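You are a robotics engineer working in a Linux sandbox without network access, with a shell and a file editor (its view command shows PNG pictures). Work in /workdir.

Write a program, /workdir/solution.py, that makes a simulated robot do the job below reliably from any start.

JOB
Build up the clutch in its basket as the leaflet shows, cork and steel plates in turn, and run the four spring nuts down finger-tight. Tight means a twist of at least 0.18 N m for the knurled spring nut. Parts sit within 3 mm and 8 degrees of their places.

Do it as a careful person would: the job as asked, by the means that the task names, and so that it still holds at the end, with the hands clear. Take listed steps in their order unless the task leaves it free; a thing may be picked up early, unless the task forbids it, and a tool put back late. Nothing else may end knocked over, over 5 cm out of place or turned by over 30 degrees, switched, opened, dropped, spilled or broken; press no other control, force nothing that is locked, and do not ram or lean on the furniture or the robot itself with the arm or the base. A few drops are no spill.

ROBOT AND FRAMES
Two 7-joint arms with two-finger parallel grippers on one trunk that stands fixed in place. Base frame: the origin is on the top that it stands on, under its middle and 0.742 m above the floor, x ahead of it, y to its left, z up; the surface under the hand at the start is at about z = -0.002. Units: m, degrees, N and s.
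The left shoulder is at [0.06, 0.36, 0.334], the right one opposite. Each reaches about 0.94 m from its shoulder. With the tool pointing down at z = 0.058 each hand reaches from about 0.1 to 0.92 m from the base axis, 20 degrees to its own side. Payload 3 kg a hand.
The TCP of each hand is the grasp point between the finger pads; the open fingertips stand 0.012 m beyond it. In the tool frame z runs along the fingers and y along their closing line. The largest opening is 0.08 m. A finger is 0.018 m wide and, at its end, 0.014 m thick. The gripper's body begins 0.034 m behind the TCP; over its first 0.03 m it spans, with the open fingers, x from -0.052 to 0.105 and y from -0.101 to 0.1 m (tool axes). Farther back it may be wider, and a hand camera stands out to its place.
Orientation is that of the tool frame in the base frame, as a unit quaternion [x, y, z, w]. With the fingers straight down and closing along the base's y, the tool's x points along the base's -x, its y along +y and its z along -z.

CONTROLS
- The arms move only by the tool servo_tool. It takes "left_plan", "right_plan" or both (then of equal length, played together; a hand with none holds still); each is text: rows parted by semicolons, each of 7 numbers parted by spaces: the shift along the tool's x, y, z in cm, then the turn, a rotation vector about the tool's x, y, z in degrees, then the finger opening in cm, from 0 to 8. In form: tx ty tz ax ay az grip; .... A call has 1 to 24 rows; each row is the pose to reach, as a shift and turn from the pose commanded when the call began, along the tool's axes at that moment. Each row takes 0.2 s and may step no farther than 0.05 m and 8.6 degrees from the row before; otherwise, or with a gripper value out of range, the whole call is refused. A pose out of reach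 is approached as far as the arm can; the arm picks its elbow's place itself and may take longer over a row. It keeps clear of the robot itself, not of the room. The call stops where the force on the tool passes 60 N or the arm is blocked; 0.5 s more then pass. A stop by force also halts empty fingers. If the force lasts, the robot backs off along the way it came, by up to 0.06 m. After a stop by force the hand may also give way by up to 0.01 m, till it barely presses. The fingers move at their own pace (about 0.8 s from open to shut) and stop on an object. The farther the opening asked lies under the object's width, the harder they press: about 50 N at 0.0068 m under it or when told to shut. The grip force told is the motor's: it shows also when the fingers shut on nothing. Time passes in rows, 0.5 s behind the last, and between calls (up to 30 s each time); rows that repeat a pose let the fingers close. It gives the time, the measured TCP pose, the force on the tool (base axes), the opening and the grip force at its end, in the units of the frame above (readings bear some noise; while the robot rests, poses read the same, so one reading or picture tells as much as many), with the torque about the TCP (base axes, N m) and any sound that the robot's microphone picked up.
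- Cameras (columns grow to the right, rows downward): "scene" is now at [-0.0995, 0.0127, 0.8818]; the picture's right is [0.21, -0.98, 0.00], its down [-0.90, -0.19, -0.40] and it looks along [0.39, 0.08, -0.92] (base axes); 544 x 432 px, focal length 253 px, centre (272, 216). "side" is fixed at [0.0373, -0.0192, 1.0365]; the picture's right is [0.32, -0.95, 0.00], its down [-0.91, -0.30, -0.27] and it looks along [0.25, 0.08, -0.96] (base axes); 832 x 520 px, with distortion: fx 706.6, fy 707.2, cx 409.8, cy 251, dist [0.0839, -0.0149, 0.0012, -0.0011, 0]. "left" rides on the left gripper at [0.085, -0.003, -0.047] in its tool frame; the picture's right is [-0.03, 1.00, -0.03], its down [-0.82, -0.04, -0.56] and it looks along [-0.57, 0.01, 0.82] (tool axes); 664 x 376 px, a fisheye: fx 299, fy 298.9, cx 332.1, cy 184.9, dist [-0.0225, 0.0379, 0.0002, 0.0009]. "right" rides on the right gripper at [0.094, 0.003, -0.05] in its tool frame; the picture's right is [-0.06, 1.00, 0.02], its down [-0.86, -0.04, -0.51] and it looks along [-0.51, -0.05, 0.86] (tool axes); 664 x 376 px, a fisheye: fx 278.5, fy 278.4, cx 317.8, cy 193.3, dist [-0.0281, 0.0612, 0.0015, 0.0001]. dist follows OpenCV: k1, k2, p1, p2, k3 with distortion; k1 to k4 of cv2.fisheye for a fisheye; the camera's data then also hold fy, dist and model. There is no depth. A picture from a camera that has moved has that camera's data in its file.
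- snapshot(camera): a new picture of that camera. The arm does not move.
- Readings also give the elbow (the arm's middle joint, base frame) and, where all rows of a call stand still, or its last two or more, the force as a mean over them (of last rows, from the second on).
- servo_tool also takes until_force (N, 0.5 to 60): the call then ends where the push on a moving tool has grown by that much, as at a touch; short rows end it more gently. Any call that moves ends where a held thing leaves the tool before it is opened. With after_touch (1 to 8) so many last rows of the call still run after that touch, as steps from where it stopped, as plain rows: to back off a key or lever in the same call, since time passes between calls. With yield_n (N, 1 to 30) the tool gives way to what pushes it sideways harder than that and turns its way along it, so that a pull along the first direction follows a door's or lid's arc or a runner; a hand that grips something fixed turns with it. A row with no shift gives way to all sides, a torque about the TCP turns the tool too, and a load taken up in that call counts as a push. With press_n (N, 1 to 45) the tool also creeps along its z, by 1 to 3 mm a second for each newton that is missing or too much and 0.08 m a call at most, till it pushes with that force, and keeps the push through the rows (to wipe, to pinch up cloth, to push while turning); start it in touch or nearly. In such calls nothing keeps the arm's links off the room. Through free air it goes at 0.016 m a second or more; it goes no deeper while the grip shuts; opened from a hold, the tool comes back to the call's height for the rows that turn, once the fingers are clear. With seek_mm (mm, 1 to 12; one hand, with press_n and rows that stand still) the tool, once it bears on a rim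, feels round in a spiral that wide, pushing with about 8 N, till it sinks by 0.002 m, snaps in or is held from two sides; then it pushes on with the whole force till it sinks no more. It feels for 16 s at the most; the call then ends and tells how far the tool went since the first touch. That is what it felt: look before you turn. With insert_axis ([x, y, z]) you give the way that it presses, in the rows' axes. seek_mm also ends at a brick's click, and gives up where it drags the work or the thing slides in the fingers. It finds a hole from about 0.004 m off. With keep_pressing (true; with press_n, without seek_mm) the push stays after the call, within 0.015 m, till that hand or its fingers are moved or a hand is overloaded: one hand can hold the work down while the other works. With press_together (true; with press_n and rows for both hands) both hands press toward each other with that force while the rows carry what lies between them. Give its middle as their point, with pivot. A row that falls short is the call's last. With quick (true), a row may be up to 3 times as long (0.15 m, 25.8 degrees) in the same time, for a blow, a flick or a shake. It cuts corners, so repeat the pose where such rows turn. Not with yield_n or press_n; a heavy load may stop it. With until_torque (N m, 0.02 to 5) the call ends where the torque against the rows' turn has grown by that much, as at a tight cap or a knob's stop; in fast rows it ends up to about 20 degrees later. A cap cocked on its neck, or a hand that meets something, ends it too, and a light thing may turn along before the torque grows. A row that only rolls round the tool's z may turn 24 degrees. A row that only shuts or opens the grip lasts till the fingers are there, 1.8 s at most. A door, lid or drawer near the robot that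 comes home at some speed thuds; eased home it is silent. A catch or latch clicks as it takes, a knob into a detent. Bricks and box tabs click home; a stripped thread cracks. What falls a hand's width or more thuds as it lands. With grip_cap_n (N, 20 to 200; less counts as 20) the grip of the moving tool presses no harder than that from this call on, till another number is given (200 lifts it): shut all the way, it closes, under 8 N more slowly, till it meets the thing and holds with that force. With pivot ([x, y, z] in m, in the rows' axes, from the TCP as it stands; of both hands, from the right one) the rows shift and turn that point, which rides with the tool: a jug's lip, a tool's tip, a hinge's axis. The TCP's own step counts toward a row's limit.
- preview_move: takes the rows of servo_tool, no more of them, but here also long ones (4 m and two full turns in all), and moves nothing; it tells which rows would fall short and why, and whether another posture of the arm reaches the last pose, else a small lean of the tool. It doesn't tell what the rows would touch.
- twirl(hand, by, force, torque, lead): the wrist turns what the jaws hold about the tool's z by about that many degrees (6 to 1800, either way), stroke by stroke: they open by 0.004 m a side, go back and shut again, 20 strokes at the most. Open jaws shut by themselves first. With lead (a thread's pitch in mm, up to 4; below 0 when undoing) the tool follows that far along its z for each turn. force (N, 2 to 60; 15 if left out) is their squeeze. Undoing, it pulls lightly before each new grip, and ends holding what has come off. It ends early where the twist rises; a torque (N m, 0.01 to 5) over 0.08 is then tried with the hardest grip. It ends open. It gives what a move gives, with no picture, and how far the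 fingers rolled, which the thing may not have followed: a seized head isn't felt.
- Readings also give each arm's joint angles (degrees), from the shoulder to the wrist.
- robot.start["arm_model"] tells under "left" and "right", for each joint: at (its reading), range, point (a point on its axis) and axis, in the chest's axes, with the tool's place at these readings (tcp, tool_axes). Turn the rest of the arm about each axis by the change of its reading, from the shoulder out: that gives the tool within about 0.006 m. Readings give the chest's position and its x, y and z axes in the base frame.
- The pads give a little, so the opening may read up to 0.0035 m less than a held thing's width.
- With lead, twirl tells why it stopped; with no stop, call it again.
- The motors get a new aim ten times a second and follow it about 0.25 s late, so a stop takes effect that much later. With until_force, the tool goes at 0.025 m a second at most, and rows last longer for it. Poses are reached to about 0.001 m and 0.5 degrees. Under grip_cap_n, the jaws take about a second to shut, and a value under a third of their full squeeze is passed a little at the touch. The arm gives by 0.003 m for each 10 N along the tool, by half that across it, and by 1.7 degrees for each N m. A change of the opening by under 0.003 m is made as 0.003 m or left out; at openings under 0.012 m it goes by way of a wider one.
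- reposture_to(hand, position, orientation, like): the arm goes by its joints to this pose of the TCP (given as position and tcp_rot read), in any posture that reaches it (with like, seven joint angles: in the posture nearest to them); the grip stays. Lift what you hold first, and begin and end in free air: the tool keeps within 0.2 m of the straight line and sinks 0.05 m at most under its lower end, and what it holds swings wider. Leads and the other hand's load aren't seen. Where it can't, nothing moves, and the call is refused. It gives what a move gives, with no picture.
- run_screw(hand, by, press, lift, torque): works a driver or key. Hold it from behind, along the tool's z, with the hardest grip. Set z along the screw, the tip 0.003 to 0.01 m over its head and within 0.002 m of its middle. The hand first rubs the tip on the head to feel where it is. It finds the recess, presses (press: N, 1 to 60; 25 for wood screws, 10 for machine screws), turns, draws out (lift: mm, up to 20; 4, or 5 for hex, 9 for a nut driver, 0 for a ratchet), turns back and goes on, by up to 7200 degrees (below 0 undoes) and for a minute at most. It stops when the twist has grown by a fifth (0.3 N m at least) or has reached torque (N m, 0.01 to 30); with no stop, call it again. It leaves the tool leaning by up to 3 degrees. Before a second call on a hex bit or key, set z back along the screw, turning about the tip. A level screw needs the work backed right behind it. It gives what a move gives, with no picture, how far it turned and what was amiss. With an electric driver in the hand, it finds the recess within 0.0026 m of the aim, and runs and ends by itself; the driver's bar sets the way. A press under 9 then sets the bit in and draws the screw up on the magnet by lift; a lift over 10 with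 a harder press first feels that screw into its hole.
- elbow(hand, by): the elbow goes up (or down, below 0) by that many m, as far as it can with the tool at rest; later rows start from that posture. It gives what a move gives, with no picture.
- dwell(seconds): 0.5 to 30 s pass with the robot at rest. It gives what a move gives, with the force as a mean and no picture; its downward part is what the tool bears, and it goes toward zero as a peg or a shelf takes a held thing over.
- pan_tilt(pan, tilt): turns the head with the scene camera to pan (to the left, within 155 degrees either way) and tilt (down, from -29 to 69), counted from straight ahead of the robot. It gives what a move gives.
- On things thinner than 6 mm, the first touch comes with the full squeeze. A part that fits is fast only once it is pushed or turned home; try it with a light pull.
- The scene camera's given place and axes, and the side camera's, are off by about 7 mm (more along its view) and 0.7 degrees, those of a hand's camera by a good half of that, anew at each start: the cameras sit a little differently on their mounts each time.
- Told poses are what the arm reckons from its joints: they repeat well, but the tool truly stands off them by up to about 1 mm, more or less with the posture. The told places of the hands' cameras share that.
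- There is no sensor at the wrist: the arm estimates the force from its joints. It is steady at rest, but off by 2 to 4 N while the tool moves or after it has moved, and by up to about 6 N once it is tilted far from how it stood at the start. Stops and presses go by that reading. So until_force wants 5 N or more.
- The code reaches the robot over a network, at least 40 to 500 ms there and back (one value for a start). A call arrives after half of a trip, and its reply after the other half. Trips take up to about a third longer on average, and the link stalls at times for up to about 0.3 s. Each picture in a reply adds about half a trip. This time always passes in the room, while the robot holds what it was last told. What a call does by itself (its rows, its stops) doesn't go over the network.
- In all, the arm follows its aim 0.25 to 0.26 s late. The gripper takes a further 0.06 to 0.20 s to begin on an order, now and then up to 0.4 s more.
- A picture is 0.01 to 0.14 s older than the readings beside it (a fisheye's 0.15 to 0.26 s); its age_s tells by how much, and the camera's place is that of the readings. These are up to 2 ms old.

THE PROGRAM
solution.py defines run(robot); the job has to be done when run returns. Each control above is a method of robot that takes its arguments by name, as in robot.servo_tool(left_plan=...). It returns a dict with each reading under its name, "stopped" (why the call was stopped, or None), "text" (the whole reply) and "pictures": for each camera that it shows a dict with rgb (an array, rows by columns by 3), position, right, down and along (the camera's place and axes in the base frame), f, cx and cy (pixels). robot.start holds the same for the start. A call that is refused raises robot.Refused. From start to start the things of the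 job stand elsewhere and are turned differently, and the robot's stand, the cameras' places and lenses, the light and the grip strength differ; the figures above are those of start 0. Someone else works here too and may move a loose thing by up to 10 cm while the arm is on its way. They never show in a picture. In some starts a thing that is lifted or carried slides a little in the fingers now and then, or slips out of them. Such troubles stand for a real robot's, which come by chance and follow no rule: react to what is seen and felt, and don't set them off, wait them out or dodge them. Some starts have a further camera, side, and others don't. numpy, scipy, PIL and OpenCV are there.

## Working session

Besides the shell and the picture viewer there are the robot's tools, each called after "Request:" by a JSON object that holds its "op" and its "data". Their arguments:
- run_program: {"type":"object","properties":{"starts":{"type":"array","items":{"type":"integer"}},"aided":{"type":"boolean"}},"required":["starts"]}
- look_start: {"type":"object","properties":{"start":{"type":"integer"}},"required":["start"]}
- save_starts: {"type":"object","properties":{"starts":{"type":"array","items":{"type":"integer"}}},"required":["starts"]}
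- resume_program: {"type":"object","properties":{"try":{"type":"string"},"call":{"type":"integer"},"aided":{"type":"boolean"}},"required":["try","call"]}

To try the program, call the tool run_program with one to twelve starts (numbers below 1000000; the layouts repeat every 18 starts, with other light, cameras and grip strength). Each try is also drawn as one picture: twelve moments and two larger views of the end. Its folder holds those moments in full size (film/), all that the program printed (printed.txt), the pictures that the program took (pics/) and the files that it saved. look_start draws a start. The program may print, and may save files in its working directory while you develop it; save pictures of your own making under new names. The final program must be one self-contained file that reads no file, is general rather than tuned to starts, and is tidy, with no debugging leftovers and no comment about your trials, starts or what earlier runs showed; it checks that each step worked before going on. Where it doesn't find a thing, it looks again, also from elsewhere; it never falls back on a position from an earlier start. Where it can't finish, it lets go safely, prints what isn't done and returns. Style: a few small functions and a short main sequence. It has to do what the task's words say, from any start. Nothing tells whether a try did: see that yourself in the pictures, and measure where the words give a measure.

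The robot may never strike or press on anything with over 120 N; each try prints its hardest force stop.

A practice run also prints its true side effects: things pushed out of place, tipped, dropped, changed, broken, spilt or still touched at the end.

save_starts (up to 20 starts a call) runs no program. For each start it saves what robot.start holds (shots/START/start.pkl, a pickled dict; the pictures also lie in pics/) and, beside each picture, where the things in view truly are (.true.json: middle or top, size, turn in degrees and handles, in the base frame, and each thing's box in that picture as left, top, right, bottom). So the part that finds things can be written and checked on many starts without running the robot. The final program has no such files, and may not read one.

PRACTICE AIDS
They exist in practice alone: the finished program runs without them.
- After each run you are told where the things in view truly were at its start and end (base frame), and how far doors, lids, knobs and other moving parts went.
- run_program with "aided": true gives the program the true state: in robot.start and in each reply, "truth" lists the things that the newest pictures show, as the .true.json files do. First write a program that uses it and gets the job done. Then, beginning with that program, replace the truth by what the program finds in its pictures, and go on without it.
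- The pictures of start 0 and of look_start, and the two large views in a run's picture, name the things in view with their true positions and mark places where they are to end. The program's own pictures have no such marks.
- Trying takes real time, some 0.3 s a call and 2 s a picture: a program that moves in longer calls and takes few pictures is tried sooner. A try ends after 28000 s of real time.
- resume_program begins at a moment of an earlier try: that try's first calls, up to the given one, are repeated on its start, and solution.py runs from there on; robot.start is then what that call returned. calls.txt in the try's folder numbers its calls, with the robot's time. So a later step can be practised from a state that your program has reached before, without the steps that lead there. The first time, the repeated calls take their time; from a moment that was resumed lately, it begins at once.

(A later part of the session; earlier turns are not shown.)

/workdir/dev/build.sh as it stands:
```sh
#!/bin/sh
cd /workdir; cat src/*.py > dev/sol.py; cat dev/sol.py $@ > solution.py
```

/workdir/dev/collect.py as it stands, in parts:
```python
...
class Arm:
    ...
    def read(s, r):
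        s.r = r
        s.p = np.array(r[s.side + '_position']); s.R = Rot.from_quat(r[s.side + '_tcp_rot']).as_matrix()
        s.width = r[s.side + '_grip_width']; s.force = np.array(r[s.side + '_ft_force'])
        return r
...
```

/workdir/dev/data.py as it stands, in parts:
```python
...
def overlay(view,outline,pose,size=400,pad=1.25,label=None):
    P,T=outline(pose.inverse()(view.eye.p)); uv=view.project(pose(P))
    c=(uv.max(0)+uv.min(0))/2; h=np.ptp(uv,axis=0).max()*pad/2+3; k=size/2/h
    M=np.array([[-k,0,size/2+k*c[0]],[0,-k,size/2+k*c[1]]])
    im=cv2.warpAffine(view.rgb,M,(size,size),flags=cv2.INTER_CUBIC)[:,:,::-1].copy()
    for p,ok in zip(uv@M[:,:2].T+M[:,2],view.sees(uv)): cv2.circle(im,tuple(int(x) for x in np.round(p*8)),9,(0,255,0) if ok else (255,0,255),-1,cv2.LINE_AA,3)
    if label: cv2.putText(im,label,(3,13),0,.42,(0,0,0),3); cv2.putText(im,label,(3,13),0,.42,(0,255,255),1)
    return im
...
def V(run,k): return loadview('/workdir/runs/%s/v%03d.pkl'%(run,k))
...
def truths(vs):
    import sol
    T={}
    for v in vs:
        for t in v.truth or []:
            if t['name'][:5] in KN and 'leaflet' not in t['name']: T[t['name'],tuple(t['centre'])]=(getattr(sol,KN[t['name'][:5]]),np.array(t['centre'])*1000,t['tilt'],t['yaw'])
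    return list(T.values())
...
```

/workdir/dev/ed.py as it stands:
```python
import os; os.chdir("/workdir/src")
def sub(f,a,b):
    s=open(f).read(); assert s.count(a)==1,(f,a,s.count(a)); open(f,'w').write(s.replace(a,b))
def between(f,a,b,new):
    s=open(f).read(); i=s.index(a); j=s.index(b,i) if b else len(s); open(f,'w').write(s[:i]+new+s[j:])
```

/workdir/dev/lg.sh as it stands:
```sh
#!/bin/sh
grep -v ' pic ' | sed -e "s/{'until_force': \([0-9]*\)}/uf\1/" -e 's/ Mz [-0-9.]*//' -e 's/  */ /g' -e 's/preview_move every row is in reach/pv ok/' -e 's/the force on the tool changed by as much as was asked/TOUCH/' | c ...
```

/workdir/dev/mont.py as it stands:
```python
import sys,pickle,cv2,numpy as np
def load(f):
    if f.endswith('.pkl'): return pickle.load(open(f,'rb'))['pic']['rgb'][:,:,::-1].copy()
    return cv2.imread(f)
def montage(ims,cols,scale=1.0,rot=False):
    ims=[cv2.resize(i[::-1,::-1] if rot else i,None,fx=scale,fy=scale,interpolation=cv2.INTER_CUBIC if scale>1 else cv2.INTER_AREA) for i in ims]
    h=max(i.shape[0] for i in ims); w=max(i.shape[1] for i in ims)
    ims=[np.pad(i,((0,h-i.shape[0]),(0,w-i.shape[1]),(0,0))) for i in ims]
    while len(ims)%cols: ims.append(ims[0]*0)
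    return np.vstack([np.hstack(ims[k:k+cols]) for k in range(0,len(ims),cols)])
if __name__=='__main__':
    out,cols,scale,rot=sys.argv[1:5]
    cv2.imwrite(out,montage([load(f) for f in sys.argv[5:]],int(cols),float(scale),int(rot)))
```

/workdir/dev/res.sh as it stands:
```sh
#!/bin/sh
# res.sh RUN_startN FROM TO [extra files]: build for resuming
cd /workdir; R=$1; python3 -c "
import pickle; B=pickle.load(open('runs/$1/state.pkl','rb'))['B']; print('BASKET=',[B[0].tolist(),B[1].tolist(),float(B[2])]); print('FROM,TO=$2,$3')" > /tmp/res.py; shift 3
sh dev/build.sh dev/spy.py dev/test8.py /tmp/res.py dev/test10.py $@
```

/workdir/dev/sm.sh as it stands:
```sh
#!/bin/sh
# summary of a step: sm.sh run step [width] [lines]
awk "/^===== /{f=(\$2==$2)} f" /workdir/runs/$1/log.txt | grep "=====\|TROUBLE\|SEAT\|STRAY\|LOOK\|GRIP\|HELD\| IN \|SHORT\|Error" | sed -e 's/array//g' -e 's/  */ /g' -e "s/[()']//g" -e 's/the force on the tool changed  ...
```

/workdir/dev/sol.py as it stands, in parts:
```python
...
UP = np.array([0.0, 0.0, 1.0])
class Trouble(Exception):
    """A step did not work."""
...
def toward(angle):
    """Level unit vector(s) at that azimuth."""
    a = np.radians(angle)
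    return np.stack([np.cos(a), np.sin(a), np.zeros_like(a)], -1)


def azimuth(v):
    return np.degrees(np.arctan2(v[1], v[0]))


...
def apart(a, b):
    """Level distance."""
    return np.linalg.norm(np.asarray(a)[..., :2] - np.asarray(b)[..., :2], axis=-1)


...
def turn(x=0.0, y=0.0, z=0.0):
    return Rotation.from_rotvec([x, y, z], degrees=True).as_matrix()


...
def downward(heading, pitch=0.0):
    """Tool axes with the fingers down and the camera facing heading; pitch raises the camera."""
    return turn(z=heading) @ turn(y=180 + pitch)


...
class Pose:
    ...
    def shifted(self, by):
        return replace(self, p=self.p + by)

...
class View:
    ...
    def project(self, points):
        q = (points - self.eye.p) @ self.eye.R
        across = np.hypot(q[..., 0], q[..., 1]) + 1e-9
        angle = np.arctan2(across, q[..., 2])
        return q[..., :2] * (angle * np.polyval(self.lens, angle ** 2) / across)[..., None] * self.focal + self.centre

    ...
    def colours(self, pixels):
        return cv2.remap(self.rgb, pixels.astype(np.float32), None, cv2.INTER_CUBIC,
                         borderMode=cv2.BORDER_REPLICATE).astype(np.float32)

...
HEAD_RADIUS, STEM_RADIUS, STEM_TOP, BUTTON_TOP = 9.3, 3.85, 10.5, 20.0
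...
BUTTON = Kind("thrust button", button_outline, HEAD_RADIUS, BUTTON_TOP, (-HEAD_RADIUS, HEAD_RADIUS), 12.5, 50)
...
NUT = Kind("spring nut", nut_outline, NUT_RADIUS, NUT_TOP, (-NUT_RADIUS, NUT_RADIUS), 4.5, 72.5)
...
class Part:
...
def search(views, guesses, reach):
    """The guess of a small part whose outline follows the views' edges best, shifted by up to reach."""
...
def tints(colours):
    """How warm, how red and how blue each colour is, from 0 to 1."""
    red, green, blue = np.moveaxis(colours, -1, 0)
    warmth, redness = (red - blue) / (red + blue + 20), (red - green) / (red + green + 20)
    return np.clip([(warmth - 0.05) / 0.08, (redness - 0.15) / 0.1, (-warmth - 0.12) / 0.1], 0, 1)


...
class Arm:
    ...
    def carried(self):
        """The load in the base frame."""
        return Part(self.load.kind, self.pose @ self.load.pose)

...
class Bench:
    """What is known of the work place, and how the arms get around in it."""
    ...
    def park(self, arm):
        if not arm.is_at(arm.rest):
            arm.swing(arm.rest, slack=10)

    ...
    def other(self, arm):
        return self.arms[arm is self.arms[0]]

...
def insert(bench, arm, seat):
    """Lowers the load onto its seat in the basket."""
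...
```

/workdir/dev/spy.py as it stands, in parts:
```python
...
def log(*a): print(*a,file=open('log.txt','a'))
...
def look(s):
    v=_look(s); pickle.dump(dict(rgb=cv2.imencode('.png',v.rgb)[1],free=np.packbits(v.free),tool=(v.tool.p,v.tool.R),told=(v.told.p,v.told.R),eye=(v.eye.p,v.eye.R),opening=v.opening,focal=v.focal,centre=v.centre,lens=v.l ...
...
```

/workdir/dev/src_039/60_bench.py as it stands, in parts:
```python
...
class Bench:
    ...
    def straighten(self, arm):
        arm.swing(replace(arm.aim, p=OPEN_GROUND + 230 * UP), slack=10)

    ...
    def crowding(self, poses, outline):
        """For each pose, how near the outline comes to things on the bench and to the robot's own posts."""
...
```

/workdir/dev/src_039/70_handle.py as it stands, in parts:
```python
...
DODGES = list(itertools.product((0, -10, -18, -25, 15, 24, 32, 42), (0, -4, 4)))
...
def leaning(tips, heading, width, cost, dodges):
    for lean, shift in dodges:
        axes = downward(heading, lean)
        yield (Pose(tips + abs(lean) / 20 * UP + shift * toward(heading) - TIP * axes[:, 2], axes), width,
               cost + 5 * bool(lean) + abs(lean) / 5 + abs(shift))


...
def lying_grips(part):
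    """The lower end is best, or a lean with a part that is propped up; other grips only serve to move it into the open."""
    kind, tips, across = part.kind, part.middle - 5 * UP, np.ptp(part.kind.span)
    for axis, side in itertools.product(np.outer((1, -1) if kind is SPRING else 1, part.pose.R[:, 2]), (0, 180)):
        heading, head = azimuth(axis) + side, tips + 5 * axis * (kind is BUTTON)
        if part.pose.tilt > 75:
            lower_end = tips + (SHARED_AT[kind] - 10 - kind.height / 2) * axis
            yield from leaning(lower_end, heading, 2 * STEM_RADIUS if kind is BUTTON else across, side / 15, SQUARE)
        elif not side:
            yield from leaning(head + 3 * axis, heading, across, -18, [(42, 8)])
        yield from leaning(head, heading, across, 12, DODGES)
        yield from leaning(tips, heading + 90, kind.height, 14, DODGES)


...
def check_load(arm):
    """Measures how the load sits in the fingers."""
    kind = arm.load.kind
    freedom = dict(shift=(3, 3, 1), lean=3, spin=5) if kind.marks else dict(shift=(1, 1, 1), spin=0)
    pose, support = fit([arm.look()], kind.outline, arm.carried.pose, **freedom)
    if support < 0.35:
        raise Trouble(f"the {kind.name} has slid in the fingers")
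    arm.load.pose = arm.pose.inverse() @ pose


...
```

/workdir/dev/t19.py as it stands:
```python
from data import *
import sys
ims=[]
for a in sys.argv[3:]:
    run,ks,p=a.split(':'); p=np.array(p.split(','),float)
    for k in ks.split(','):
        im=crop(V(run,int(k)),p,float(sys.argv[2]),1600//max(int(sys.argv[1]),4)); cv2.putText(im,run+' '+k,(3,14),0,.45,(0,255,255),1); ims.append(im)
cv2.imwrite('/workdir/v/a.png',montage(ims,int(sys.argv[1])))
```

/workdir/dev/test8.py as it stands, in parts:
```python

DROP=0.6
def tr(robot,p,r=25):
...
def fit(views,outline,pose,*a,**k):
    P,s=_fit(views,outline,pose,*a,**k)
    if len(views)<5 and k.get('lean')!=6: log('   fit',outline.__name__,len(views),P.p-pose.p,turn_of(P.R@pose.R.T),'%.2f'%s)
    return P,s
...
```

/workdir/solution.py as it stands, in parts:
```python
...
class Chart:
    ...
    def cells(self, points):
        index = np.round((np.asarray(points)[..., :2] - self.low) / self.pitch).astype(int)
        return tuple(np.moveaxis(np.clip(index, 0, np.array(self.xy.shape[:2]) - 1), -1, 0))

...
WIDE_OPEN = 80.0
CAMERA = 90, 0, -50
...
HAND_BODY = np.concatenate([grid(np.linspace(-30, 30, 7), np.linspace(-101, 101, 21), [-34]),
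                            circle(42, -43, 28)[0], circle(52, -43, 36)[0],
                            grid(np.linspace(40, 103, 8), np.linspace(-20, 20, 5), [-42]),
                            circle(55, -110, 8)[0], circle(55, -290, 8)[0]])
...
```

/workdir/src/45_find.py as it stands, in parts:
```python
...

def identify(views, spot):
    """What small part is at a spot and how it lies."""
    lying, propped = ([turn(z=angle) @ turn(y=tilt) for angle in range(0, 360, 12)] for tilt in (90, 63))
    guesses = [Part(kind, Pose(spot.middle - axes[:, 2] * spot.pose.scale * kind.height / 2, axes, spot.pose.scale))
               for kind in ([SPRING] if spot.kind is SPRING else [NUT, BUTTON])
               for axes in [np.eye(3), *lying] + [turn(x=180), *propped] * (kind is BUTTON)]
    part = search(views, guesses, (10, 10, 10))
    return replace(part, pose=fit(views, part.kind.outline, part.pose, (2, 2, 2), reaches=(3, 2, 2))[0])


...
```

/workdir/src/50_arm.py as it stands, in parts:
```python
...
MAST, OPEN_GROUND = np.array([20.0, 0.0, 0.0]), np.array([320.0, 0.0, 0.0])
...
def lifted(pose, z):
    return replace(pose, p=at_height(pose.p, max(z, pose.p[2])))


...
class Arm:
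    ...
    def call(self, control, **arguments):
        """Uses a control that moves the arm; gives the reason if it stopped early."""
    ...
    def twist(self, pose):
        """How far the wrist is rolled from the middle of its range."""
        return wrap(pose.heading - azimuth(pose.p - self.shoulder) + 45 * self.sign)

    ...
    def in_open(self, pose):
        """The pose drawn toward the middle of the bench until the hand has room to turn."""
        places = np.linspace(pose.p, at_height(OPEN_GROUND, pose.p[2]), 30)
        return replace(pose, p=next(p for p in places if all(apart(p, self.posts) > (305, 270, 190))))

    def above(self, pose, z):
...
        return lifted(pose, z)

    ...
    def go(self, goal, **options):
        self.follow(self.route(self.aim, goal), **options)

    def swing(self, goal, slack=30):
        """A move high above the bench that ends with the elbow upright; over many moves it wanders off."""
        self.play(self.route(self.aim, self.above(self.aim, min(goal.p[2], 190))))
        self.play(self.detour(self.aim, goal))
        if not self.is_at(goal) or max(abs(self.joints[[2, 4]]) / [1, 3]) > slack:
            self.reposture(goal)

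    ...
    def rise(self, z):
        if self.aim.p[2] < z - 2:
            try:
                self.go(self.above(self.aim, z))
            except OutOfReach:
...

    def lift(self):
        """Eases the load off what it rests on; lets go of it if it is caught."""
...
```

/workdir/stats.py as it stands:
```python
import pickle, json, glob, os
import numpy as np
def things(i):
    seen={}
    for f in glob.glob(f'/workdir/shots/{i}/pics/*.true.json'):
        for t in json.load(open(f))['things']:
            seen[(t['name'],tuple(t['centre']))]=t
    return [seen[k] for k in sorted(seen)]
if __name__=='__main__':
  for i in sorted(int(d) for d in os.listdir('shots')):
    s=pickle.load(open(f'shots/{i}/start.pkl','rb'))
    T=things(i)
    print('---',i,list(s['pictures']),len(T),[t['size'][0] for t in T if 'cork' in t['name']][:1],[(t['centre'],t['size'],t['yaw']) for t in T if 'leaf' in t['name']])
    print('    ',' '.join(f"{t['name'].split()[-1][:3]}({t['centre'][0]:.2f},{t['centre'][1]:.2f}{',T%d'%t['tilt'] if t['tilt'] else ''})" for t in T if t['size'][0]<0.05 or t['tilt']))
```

```bash
cd /workdir && python3 - <<'EOF'
import sys; sys.path.insert(0,'dev')
from ed import *
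between('50_arm.py','        """The pose raised to that height, and drawn away','        return lifted(pose, z)','''        """The pose raised to that height, and drawn away from the robot's posts, which overhang their feet."""
        for post, room in zip(self.posts, (195, 195, 120)):
            pose = pose.shifted(max(0, room - apart(pose.p, post)) * toward(azimuth(pose.p - post)))
''')
sub('50_arm.py','''            self.go(self.above(self.aim, z))
''','''            try:
                self.go(self.above(self.aim, z))
            except OutOfReach:
                self.go(lifted(self.in_open(self.aim), z + 80), until_force=12)
''')
EOF
cat > dev/test12.py <<'EOF'

def run(robot):
    b=Bench(robot); L,R=b.arms
    def rp(arm,goal,like):
        try: arm.call(robot.reposture_to,hand=arm.side,position=(goal.p/1000).tolist(),orientation=Rotation.from_matrix(goal.R).as_quat().tolist(),like=list(map(float,like))); return True
        except OutOfReach: return False
    for arm,h,l,J in ((L,63,-18,[153,41,-97,138,29,61,98]),(L,-50,-10,[-50,48,104,147,-63,55,48]),(L,-110,0,[-52,31,106,143,-38,53,-28]),(R,0,-25,[164,58,-97,150,57,43,22])):
        b.park(b.other(arm)); goal=Pose(OPEN_GROUND+230*UP,downward(h,l)); arm.swing(goal)
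        like=-arm.sign*azimuth(goal.p-arm.shoulder),0,0,130,0,50,arm.sign*arm.twist(goal)-45
        for by in (0,0,.06,.3):
            if not any(rp(arm,goal,J) for _ in range(8)): log('cannot set up'); break
            out=[arm.joints[:3].round()]
            for k in range(6):
                if by: arm.call(robot.elbow,hand=arm.side,by=by); out.append(arm.joints[:3].round())
                if rp(arm,goal,like): out.append('OK'); break
                out.append('x')
            log(by,*out,arm.joints[:3].round())
EOF
sh dev/build.sh dev/spy.py dev/test12.py
```

```text
(no output)
```

Request:
{"op": "run_program", "data": {"starts": [82], "aided": true}}

```text
start 82: the program ran to its end; ended at 214 s after 59 calls; force stops 0; side effects: none; picture: runs/041_start82/film.png
truly, at the start (base frame, m): cork-lined plate middle [0.256, 0.254, 0.012], turned -100.0 degrees; toothed steel plate middle [0.3, -0.236, 0.011], turned -85.0 degrees; cork-lined plate middle [0.238, 0.393, 0.012], turned -82.0 degrees; toothed steel plate middle [0.431, -0.229, 0.011], turned -100.0 degrees; cork-lined plate middle [0.394, 0.412, 0.012], turned -81.0 degrees; pressure plate middle [0.425, 0.254, 0.019], turned -77.0 degrees; brass thrust button middle [0.22, -0.172, 0.002], turned -25.0 degrees; clutch spring middle [0.455, 0.123, 0.002], turned 142.0 degrees; clutch spring middle [0.159, 0.057, 0.002], turned -138.0 degrees; clutch spring middle [0.334, -0.333, 0.002], turned 50.0 degrees; clutch spring middle [0.347, -0.07, 0.018], turned 107.0 degrees; knurled spring nut middle [0.155, 0.231, -0.003], turned 82.0 degrees; knurled spring nut middle [0.192, -0.084, -0.003], turned -177.0 degrees; knurled spring nut middle [0.367, 0.042,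 -0.003], turned -98.0 degrees; knurled spring nut middle [0.302, 0.001, -0.003], turned 76.0 degrees; clutch pack leaflet middle [0.609, 0.103, 0.122], turned -85.0 degrees
truly, at the end (base frame, m): cork-lined plate middle [0.256, 0.254, 0.012], turned -100.0 degrees; toothed steel plate middle [0.3, -0.236, 0.011], turned -85.0 degrees; cork-lined plate middle [0.238, 0.393, 0.012], turned -82.0 degrees; toothed steel plate middle [0.431, -0.229, 0.011], turned -100.0 degrees; cork-lined plate middle [0.394, 0.412, 0.012], turned -81.0 degrees; pressure plate middle [0.425, 0.254, 0.019], turned -77.0 degrees; brass thrust button middle [0.22, -0.172, 0.002], turned -25.0 degrees; clutch spring middle [0.455, 0.123, 0.002], turned 142.0 degrees; clutch spring middle [0.159, 0.057, 0.002], turned -138.0 degrees; clutch spring middle [0.334, -0.333, 0.002], turned 50.0 degrees; clutch spring middle [0.347, -0.07, 0.018], turned 107.0 degrees; knurled spring nut middle [0.155, 0.231, -0.003], turned 82.0 degrees; knurled spring nut middle [0.192, -0.084, -0.003], turned -177.0 degrees; knurled spring nut middle [0.367, 0.042, -0.003], turned -98.0 degrees; knurled spring nut middle [0.302, 0.001, -0.003], turned 76.0 degrees; clutch pack leaflet middle [0.609, 0.103, 0.122], turned -85.0 degrees
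```

```bash
cd /workdir; cat runs/041_start82/log.txt | sed -e 's/  */ /g' -e 's/\.\([] ]\)/\1/g' | cut -c1-170
```

```text
0 [153 43 -96] OK [-28 -46 84]
0 [153 43 -96] OK [-28 -46 84]
0.06 [153 42 -97] [ 159 23 -101] OK [-28 -46 84]
0.3 [153 43 -96] [ 162 18 -104] OK [-28 -46 84]
0 [-51 47 104] OK [ 53 -12 2]
0 [-51 47 104] OK [ 51 -13 3]
0.06 [-51 47 104] [-60 31 111] OK [ 52 -13 2]
0.3 [-51 47 104] [-80 18 132] OK [ 53 -12 2]
0 [-51 32 106] OK [54 -9 0]
0 [-51 32 105] OK [54 -9 -0]
0.06 [-51 32 106] [-69 16 123] OK [54 -9 0]
0.3 [-51 31 106] [-70 16 123] OK [54 -9 1]
0 [164 59 -97] OK [ 28 -14 30]
0 [164 58 -97] OK [ 30 -14 28]
0.06 [164 59 -97] [164 59 -97] OK [ 29 -14 29]
0.3 [164 58 -98] [164 58 -97] OK [ 29 -14 29]
```

```bash
cd /workdir && python3 - <<'EOF'
import sys; sys.path.insert(0,'dev')
from ed import *
sub('60_bench.py','arm.swing(replace(arm.aim, p=OPEN_GROUND + 230 * UP), slack=10)','arm.swing(Pose(OPEN_GROUND + 230 * UP, downward(-90 * arm.sign)), slack=10)')
EOF
sh dev/build.sh dev/spy.py dev/test8.py
for a in "73 14" "74 9" "87 6"; do set -- $a; echo "== $1"; awk "/^===== /{f=(\$2==$2)} f" runs/040_start$1/log.txt | awk '/LOOK/{l=$0} /in the way/{if(++n<=3){print l; print p; l=""}} {p=$0}' | sh dev/lg.sh | sed -e 's/F \[[^]]*\]//' -e 's/\[[-0-9 ]*\] TOUCH//' -e 's/servo//' | cut -c1-135 | grep .; done
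```

```text
== 73
 #2362 t4080  r uf7 [262.6 -13. 88.6] h-165.3 [0.33 0.16]  w24.8 0.0  
 #2383 t4106  r uf7 [262.4 -12.5 88.8] h-165.4 [0.21 0.14]  w24.8 0.0  
 #2400 t4128  r uf7 [262.1 -12.4 88.6] h-165.2 [0.21 0.14]  w24.8 0.1  
== 74
 #2201 t4016  r uf7 [348.7 -72.7 20.4] h61.3 [0.1 0.06]  w28.1 0.1  
 #2299 t4180  l uf7 [344.9 -73.9 22.3] h149.4 [ 0.06 15. ]  w24.0 0.1  
 #2400 t4349  r uf7 [357.8 -82.7 23.2] h-29.5 [ 0.08 42.17]  w24.0 0.0  
== 87
 #1117 t2141  l uf7 [ 307.2 -155.3 23.3] h-59.0 [ 0.04 -0.16]  w27.8 0.0  
 #1222 t2330  l uf7 [ 303.8 -155.8 24.8] h-148.8 [-0.1 14.89]  w29.5 0.1  
 #1322 t2500  l uf7 [ 315.2 -168.9 20.2] h-59.3 [-0.1 42.26]  w27.4 0.1  
```

```bash
cd /workdir; for a in "74 9" "87 6"; do set -- $a; sh dev/sm.sh 040_start$1 $2 120 60 | grep LOOK | tail -1; done; sh dev/sm.sh 040_start73 14 120 12 | tail -9; k1=$(grep LOOK runs/040_start74/log.txt | tail -1 | awk '{print $3}'); k2=$(grep LOOK runs/040_start87/log.txt | tail -1 | awk '{print $3}'); k3=$(grep SEAT runs/040_start73/log.txt | tail -1 | awk '{print $4}'); cd dev; python3 t19.py 6 40 040_start74:$((k1-1)),$k1:347,-76,1 040_start87:$((k2-1)),$k2:307,-154,5 040_start73:$((k3-1)),$k3:263,5,66
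```

```text
 LOOK pic 700 sprin [347 -77 1] t90 s22.0 -> sprin [347 -75 1] t90 s24.6 [spring, [ 0.16, -0.54, 0.33], 90]
 LOOK pic 429 thrus [ 307 -154 5] t90 s17.5 -> thrus [ 307 -154 5] t90 s17.7 [button, [ 0.31, -0.07, -0.21], 90]
TROUBLE the TEST drop
 SEAT 14 pic 545 False []
 LOOK pic 570 nut [ 407 -140 20] t0 s27.6 -> nut [ 408 -140 20] t0 s28.9 [nut, [ 0.23, 0.3 , -0.77], 0]
 GRIP nut [ 408 -140 20] t0 s28.9 w15.1 [ 0.22 0.41 16.83] h90.1 ax[-0.08 0.08] s1.017
 HELD spring nut pic 572 [ 0.34 0.03 16.57] h90.1 ax[-0.08 0.08] s1.017 [nut, [-0.23, -0.49, 0.82], 0]
 IN [ 0.27 -27.9 69.2 ] h-0.0 ax[-0.24 0.08] s1.000
 SEAT 14 pic 575 True [nut, [ 0.62, 0.22, -1.08], 0]
TROUBLE something is in the way beside the spring nut
 SEAT 14 pic 579 True [nut, [ 0.62, 0.22, -1.08], 0]
```

View /workdir/v/a.png

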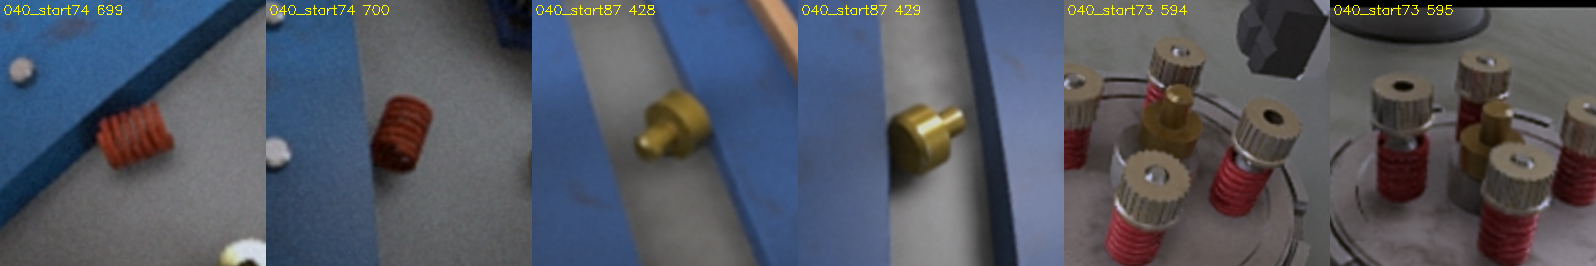

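```bash
cd /workdir && python3 - <<'EOF'
import sys; sys.path.insert(0,'dev')
from ed import *
sub('70_handle.py','''        yield from leaning(tips, heading + 90, kind.height, 14, DODGES)
''','''        for skew in range(10, 180, 10):
            width = abs(toward(skew)) @ (across, kind.height, 0)
            yield from leaning(tips, heading + skew, width, 14 if skew == 90 else 28, DODGES)
''')
EOF
sh dev/build.sh dev/spy.py dev/test8.py; cd dev; python3 - <<'EOF'
import pickle,glob
last=None
for f in sorted(glob.glob('../runs/040_start73/v*.pkl'))[250:]:
    for t in pickle.load(open(f,'rb'))['truth'] or []:
        if 'button' in t['name'] and (t['tilt'],t['centre'][2])!=last: last=t['tilt'],t['centre'][2]; out=(f[-7:-4],t['centre'],t['tilt'])
print(out)
EOF
cd ..; sh dev/sm.sh 040_start73 13 110 12 | tail -9; sh dev/sm.sh 040_start76 6 120 60 | grep "LOOK" | grep button | head -5
```

```text
('289', [0.262, 0.014, 0.066], 180)
TROUBLE the TEST drop
 SEAT 13 pic 446 False []
 LOOK pic 471 nut [300 35 49] t0 s16.5 -> nut [300 35 49] t0 s18.3 [spring, [-11.26, -18.97, 4.12], 0, nut, [-
TROUBLE the spring nut has moved
 SEAT 13 pic 475 False []
 LOOK pic 500 nut [300 35 49] t0 s15.6 -> nut [300 35 48] t0 s14.7 [spring, [-11.34, -18.56, 4.55], 0, nut, [-
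 GRIP nut [300 35 48] t0 s14.7 w15.1 [-2.89 0.82 17.31] h-90.1 ax[-9.93 0.09] s1.017
TROUBLE the TEST drop
 SEAT 13 pic 504 False []
 LOOK pic 286 thrus [411 25 7] t0 s13.0 -> thrus [412 26 6] t0 s16.6 [button, [-0.1 , 0.15, 0.75], 0]
 LOOK pic 315 thrus [318 44 43] t0 s4.0 -> thrus [322 46 46] t63 s3.0 [button, [-2.29, -0.07, -0.11], 43]
 LOOK pic 340 thrus [323 46 46] t63 s4.5 -> nut [320 43 47] t90 s6.1 [button, [-0.2 , 3.05, -0.69], 43]
 LOOK pic 365 thrus [318 45 44] t0 s3.6 -> nut [317 44 49] t90 s2.8 [button, [ 2.74, 1.77, -2.82], 43]
 LOOK pic 393 thrus [322 46 46] t63 s3.3 -> thrus [322 46 47] t63 s3.6 [button, [-2.05, -0.12, -1.13], 43]
```

```bash
cd /workdir; sh dev/sm.sh 040_start73 6 130 20 | tail -8; grep -h "thrust button" runs/0{36,39}_*/log.txt | grep -c HELD
```

```text
===== 6 thrust button
 LOOK pic 286 thrus [443 -44 9] t180 s16.4 -> thrus [443 -44 -1] t0 s15.9 [button, [-7.03, 0.46, 10.27], 180]
 GRIP thrus [443 -44 -1] t0 s15.9 w16.6 [ 0.09 -0.13 25.05] h-9.7 ax[ 0.1 -0.12] s1.017
 HELD thrust button pic 288 [-0.05 -0.03 24.94] h-9.7 ax[ 0.1 -0.12] s1.017 [button, [ 0.83, 0.32, -9.96], 180]
 IN [ 0.48 -0.82 46.53] h-120.1 ax[-0.24 0.07] s1.000
 SEAT 6 pic 291 True []
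26
```

```bash
cd /workdir; cd dev; cat > t33.py <<'EOF'
from data import *
import sol,os
from sol import Part,Pose,BUTTON,UP,turn
def twin(p): return Part(BUTTON,p.pose@Pose(30.3*UP,turn(x=180)))
def both(vs,p): return [sol.search(vs,[q],(1.6,1.6,1.6)).score for q in (p,twin(p))]
def stemwarm(vs,p):
    out=[]
    for v in vs:
        away=sol.toward(sol.azimuth(p.middle-v.eye.p)); px=v.project((p.pose(30*UP)+2*away)[None,None]); out.append(sol.tints(v.colours(px))[0].item())
    return np.mean(out)
R={}
for d in sorted(glob.glob('/workdir/runs/0[234][0369]_*')):
    run=os.path.basename(d)
    if int(run[:3]) not in (23,36,39,40): continue
    L=open(d+'/log.txt').read()
    for k in re.findall(r'HELD thrust button pic (\d+)',L)[-1:]:
        n,p,Rm,s=pickle.load(open(d+'/h%03d.pkl'%int(k),'rb')); a,b=both([V(run,int(k))],Part(BUTTON,Pose(p,Rm,s))); R.setdefault(('held',run=='040_start73'),[]).append(a-b)
    S={k:Pose(*v) for k,v in pickle.load(open(d+'/state.pkl','rb')).items()}
    for k in re.findall(r'SEAT [%s] pic (\d+) True'%('6789' if run=='040_start73' else '6'),L):
        vs=[V(run,int(k)-j) for j in range(3)]; p=Part(BUTTON,S[vs[0].side]@Pose(46*UP)); a,b=both(vs,p); R.setdefault(('seat',run=='040_start73'),[]).append(a-b); R.setdefault(('warm',run=='040_start73'),[]).append(stemwarm(vs,p))
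    for k,m,t in re.findall(r'LOOK pic (\d+) .*? -> thrus \[(.*?)\] t(0|180) ',L)[:1]:
        vs=[V(run,int(k)-j) for j in range(3)]; s=S['B'].scale; Rm=turn(x=int(t)); p=Part(BUTTON,Pose(np.array(m.split(),float)-10*s*Rm[:,2],Rm,s))
        if t=='180': p=twin(p)
        a,b=both(vs,p); R.setdefault(('look',int(run[9:])%18==1),[]).append(a-b)
for k,v in sorted(R.items()): print(k,len(v),np.percentile(v,[0,5,50,95,100]) if len(v)>5 else np.array(v))
EOF
python3 t33.py
```

```text
('held', False) 41 [ 5.17  6.12  9.04 11.18 11.66]
('held', True) 1 [-6.18]
('look', False) 42 [5.61 5.94 7.34 9.25 9.62]
('look', True) 2 [-2.13  0.56]
('seat', False) 40 [2.06 4.11 5.93 7.74 8.65]
('seat', True) 4 [-4.46  1.03 -4.81 -2.61]
('warm', False) 40 [0.   0.   0.   0.   0.06]
('warm', True) 4 [1.   0.67 1.   1.  ]
```

```bash
cd /workdir && python3 - <<'EOF'
import sys; sys.path.insert(0,'dev')
from ed import *
sub('45_find.py','def identify(views, spot):','''def way_up(views, part):
    """A standing button the way up that its stem shows; a stem on top is the harder one to see."""
    if part.kind is not BUTTON or abs(part.pose.tilt - 90) < 70:
        return part
    twin = replace(part, pose=part.pose @ Pose((STEM_TOP + BUTTON_TOP) * UP, turn(x=180)))
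    return max(part, twin, key=lambda button: search(views, [button], (1.6, 1.6, 1.6)).score + button.pose.tilt / 60)


def identify(views, spot):''')
sub('45_find.py','    part = search(views, guesses, (10, 10, 10))\n','    part = way_up(views, search(views, guesses, (10, 10, 10)))\n')
sub('70_handle.py','''    kind = arm.load.kind
    freedom =''','''    kind, views = arm.load.kind, [arm.look()]
    freedom =''')
sub('70_handle.py','''fit([arm.look()], kind.outline, arm.carried.pose, **freedom)
    if support < 0.35:
        raise Trouble(f"the {kind.name} has slid in the fingers")''','''fit(views, kind.outline, arm.carried.pose, **freedom)
    if support < 0.35 or way_up(views, Part(kind, pose)).pose is not pose:
        raise Trouble(f"the {kind.name} sits wrong in the fingers")''')
EOF
sh dev/build.sh dev/spy.py dev/test8.py; cd dev; python3 - <<'EOF'
import pickle,glob,re,os
import numpy as np
for d in sorted(glob.glob('../runs/040_*')+glob.glob('../runs/021_*')):
    L=open(d+'/log.txt').read()
    for l in re.findall(r'LOOK pic .*',L):
        m=re.findall(r"\('nut', array\(\[(.*?)\]\), (\d+)\)",l)
        for p,t in m:
            if int(t)>20 and np.linalg.norm(np.array(p.split(','),float))<6: print(os.path.basename(d),l.split()[2],re.sub(' +',' ',l.split('->')[1].split('[(')[0]),'true',t,end=' | ')
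    T=pickle.load(open(sorted(glob.glob(d+'/v*.pkl'))[-1],'rb'))['truth'] or []
    f=[t['centre'] for t in T if 'nut' in t['name'] and t['tilt']>135]
    if f: print('END flipped',d,f)
EOF
```

```text
END flipped ../runs/040_start73 [[0.26, 0.043, 0.069]]
040_start82 487  nut [355 57 3] t90 s3.1  true 94 | 040_start82 490  nut [310 59 47] t90 s6.9  true 94 | 040_start82 519  nut [354 56 2] t90 s9.4  true 94 | 040_start82 551  nut [353 57 2] t90 s2.5  true 94 | 040_start82 576  nut [354 57 1] t90 s9.0  true 94 | 040_start82 580  nut [386 42 1] t90 s9.4  true 94 | 040_start82 584  nut [170 -65 0] t90 s8.5  true 94 | 040_start82 614  nut [323 3 0] t90 s7.8  true 94 | 040_start82 627  nut [310 60 48] t90 s7.3  true 94 | 040_start82 656  nut [310 59 47] t90 s2.6  true 94 | 040_start82 681  nut [310 60 48] t90 s9.6  true 94 | 040_start82 735  nut [310 60 48] t90 s8.4  true 94 | 040_start82 764  nut [310 60 47] t90 s7.0  true 94 | 040_start82 792  nut [310 60 47] t90 s7.0  true 94 | 040_start82 821  nut [310 60 47] t90 s3.6  true 94 | 040_start82 846  nut [310 60 48] t90 s6.5  true 94 | 040_start82 875  nut [310 60 48] t90 s6.5  true 94 | 
```

```bash
cd /workdir; sh dev/sm.sh 040_start82 13 105 40 | grep "GRIP\|TROUBLE" | head -12; cd dev; python3 - <<'EOF'
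from data import *
import sol
from sol import *
ims=[]
for k in (487,551):
    vs=[V('040_start82',k-j) for j in range(3)]; T=[t for t in truths(vs[:1]) if t[0] is NUT and t[2]>60][0]; s=pickle.load(open('../runs/040_start82/state.pkl','rb'))['B'][2]
    p=identify(vs,Part(NUT,Pose(T[1]-5.5*UP,scale=s))); print(p.kind.name,p.middle-T[1],p.pose.tilt,p.score,fit(vs,p.kind.outline,p.pose,(1,1,1))[1])
    ims+=[overlay(v,p.kind.outline,p.pose,220,1.7) for v in vs]
cv2.imwrite('../v/a.png',np.hstack(ims))
EOF
```

```text
TROUBLE stopped in row 1 left hand: TOUCH
TROUBLE something is in the way beside the spring nut
 GRIP nut [354 57 1] t90 s9.0 w15.9 [-10.81 -0.1 12.69] h180.0 ax[51.97 0.01] s1.068
 GRIP nut [386 42 1] t90 s9.4 w17.3 [-5.78 0.05 6.92] h180.0 ax[57.3 -0. ] s1.068
 GRIP nut [170 -65 0] t90 s8.5 w17.3 [-4.26 -0.06 6.83] h0.0 ax[-57.3 -0.01] s1.068
TROUBLE the TEST drop
 GRIP nut [323 3 0] t90 s7.8 w17.3 [-4.68 -0.18 7.69] h0.2 ax[-57.3 -0.18] s1.068
TROUBLE it found no way there; nothing moved
 GRIP nut [281 106 73] t0 s20.0 w17.3 [ 0.34 0.05 11.12] h-164.9 ax[0. 0.] s1.068
spring nut [ 0.43 -0.27  0.75] 90.00000000000087 3.3303363 0.6030306060927201
spring nut [-0.18 -0.33  1.72] 90.00000000000043 2.3232524 0.462433589866415
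```

View /workdir/v/a.png

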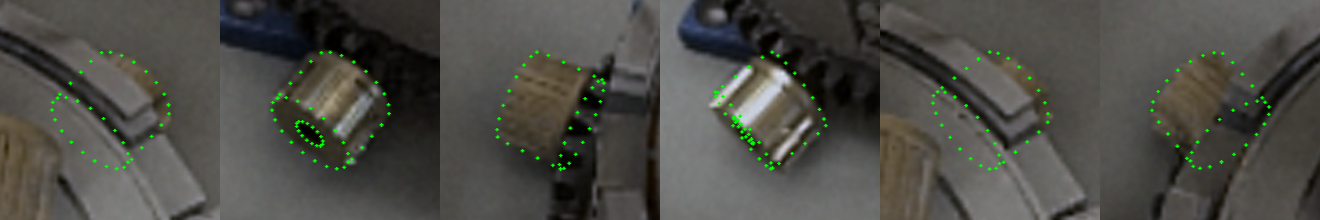

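```bash
cd /workdir && python3 - <<'EOF'
import sys; sys.path.insert(0,'dev')
from ed import *
between('60_bench.py','        sights = np.linspace(','        arm.grip, views = WIDE_OPEN, []\n        for _ in range(count)','''        sights = np.linspace(point, [pose(CAMERA) for pose in poses], 40)
        bearings, blocked = azimuth((sights[-1] - point).T), (self.fixtures[self.chart.cells(sights)] > sights[..., 2]).sum(0)
        costs = self.crowding(poses, HAND_BODY) + abs(choices[:, 1:]).sum(1) / 30 + 6 * blocked + self.whim.random(len(poses))
''')
EOF
sed -i 's/^DROP=0.6$/DROP=0/' dev/test8.py; sh dev/res.sh 040_start87 6 7; echo "ATTEMPTS=5" >> solution.py; grep -n "TEST drop" runs/040_start87/log.txt | tail -1; awk '/TEST drop/{n=NR} {L[NR]=$1} END{print L[n+1],L[n+2]}' runs/040_start87/log.txt;  awk '/TEST drop/{n=NR} {L[NR]=$1} END{print L[n+1],L[n+2]}' runs/040_start74/log.txt
```

```text
1138:TROUBLE the TEST drop
#1017 #1018
#2105 #2106
```

Request:
{"op": "resume_program", "data": {"try": "040_start87", "call": 1110, "aided": true}}

```text
start 87: the program ran to its end; ended at 3069 s after 530 calls; force stops 0; side effects: cl button was dropped, not set down; picture: runs/042_start87/film.png
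truly, at the start (base frame, m): cork-lined plate middle [0.273, 0.25, 0.016], turned -92.0 degrees; toothed steel plate middle [0.245, -0.231, 0.015], turned -89.0 degrees; cork-lined plate middle [0.282, 0.394, 0.016], turned -90.0 degrees; toothed steel plate middle [0.376, -0.244, 0.015], turned -100.0 degrees; cork-lined plate middle [0.414, 0.391, 0.016], turned -94.0 degrees; pressure plate middle [0.405, 0.243, 0.023], turned -87.0 degrees; brass thrust button middle [0.29, -0.149, 0.006], turned 131.0 degrees; clutch spring middle [0.292, 0.158, 0.003], turned 163.0 degrees; clutch spring middle [0.343, 0.119, 0.006], turned 33.0 degrees; clutch spring middle [0.144, -0.141, 0.006], turned 4.0 degrees; clutch spring middle [0.488, -0.233, 0.006], turned -55.0 degrees; knurled spring nut middle [0.156, 0.188, 0.001], turned 116.0 degrees; knurled spring nut middle [0.16, -0.025, 0.001], turned -37.0 degrees; knurled spring nut middle [0.284, -0.313, 0.001], turned 79.0 degrees; knurled spring nut middle [0.164, 0.06, 0.001], turned 63.0 degrees; clutch pack leaflet middle [0.586, 0.047, 0.126], turned -94.0 degrees
truly, at the end (base frame, m): cork-lined plate middle [0.268, 0.084, 0.025], turned -93.0 degrees; toothed steel plate middle [0.269, 0.084, 0.028], turned -3.0 degrees; cork-lined plate middle [0.269, 0.083, 0.031], turned 132.0 degrees; toothed steel plate middle [0.268, 0.083, 0.033], turned -33.0 degrees; cork-lined plate middle [0.269, 0.083, 0.036], turned 87.0 degrees; pressure plate middle [0.269, 0.085, 0.046], turned -93.0 degrees; brass thrust button middle [0.307, -0.157, 0.005], turned -3.0 degrees; clutch spring middle [0.343, 0.119, 0.006], turned 33.0 degrees; clutch spring middle [0.144, -0.141, 0.006], turned 4.0 degrees; clutch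 spring middle [0.488, -0.233, 0.006], turned -55.0 degrees; knurled spring nut middle [0.156, 0.188, 0.001], turned 116.0 degrees; knurled spring nut middle [0.16, -0.025, 0.001], turned -37.0 degrees; knurled spring nut middle [0.284, -0.313, 0.001], turned 79.0 degrees; knurled spring nut middle [0.164, 0.06, 0.001], turned 63.0 degrees
Stopped something is in the way beside the thrust button
```

```bash
cd /workdir; sh dev/sm.sh 042_start87 6 110 24
```

```text
===== 6 thrust button
 LOOK pic 29 thrus [ 307 -154 5] t90 s17.2 -> thrus [ 307 -154 6] t90 s14.9 [button, [ 0.28, 0.04, -0.55], 90]
TROUBLE the jaws missed the thrust button
 SEAT 6 pic 33 False []
 LOOK pic 58 thrus [ 307 -153 5] t90 s15.8 -> thrus [ 307 -152 5] t90 s12.9 [button, [-0.01, -0.61, 0.1 ], 90]
TROUBLE the jaws missed the thrust button
 SEAT 6 pic 62 False []
 LOOK pic 87 thrus [ 307 -157 5] t90 s15.4 -> thrus [ 307 -157 6] t90 s14.6 [button, [ 0.23, -0.1 , -0.56], 90
TROUBLE something is in the way beside the thrust button
 SEAT 6 pic 91 False []
 LOOK pic 116 thrus [ 307 -157 5] t90 s14.0 -> thrus [ 307 -157 5] t90 s12.8 [button, [ 0.14, -0.08, 0.21], 90
TROUBLE something is in the way beside the thrust button
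 SEAT 6 pic 120 False []
 LOOK pic 145 thrus [ 307 -157 5] t90 s14.3 -> thrus [ 306 -157 5] t90 s17.4 [button, [ 0.51, -0.32, 0. ], 90]
TROUBLE something is in the way beside the thrust button
```

```bash
cd /workdir; grep -B3 "jaws missed" runs/042_start87/log.txt | grep "uf7\|force': 7\|grip_cap" | sh dev/lg.sh | cut -c1-125; grep -B1 "in the way" runs/042_start87/log.txt | grep servo | sh dev/lg.sh | cut -c1-100
```

```text
 #113 t2337 servo l uf7 [ 306.7 -150. 12.6] h-88.7 [-0.24 -0.08] F [0.6, 0.4, -2.1] w35.8 0.0 [ 56 36 8 121 -12 23 -16] 
 #114 t2339 servo l {'grip_cap_n': 200} [ 306.9 -150. 12.7] h-88.7 [ 0.33 -0.16] F [-0.3, 0.5, -1.5] w19.3 60.3 [ 55 36 8 121
 #212 t2502 servo r uf7 [ 307.2 -148.4 11.7] h86.0 [-0.24 0.09] F [0.3, 2.8, -1.7] w35.8 0.1 [ 40 19 0 165 2 -3 -47] 
 #213 t2504 servo r {'grip_cap_n': 200} [ 307.2 -148.4 11.6] h86.0 [-0.24 0.09] F [-0.2, 2.2, -1.6] w7.5 59.9 [ 40 19 0 165 2
 #314 t2684 servo l uf7 [ 306.2 -166. 17.4] h-93.1 [-0.08 -0.08] F [-1.3, 0.3, -2.1] w28.2 0.0 [ 62 
 #418 t2870 servo l uf7 [ 310.3 -157. 25.1] h176.6 [ 0.27 -18.08] F [-2.1, -1.9, -0.4] w29.0 0.0 [ 2
 #525 t3058 servo l uf7 [ 294.1 -156.3 25.9] h176.2 [-0.12 41.84] F [-1.6, -1.7, 0.5] w29.3 0.7 [ 69
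```

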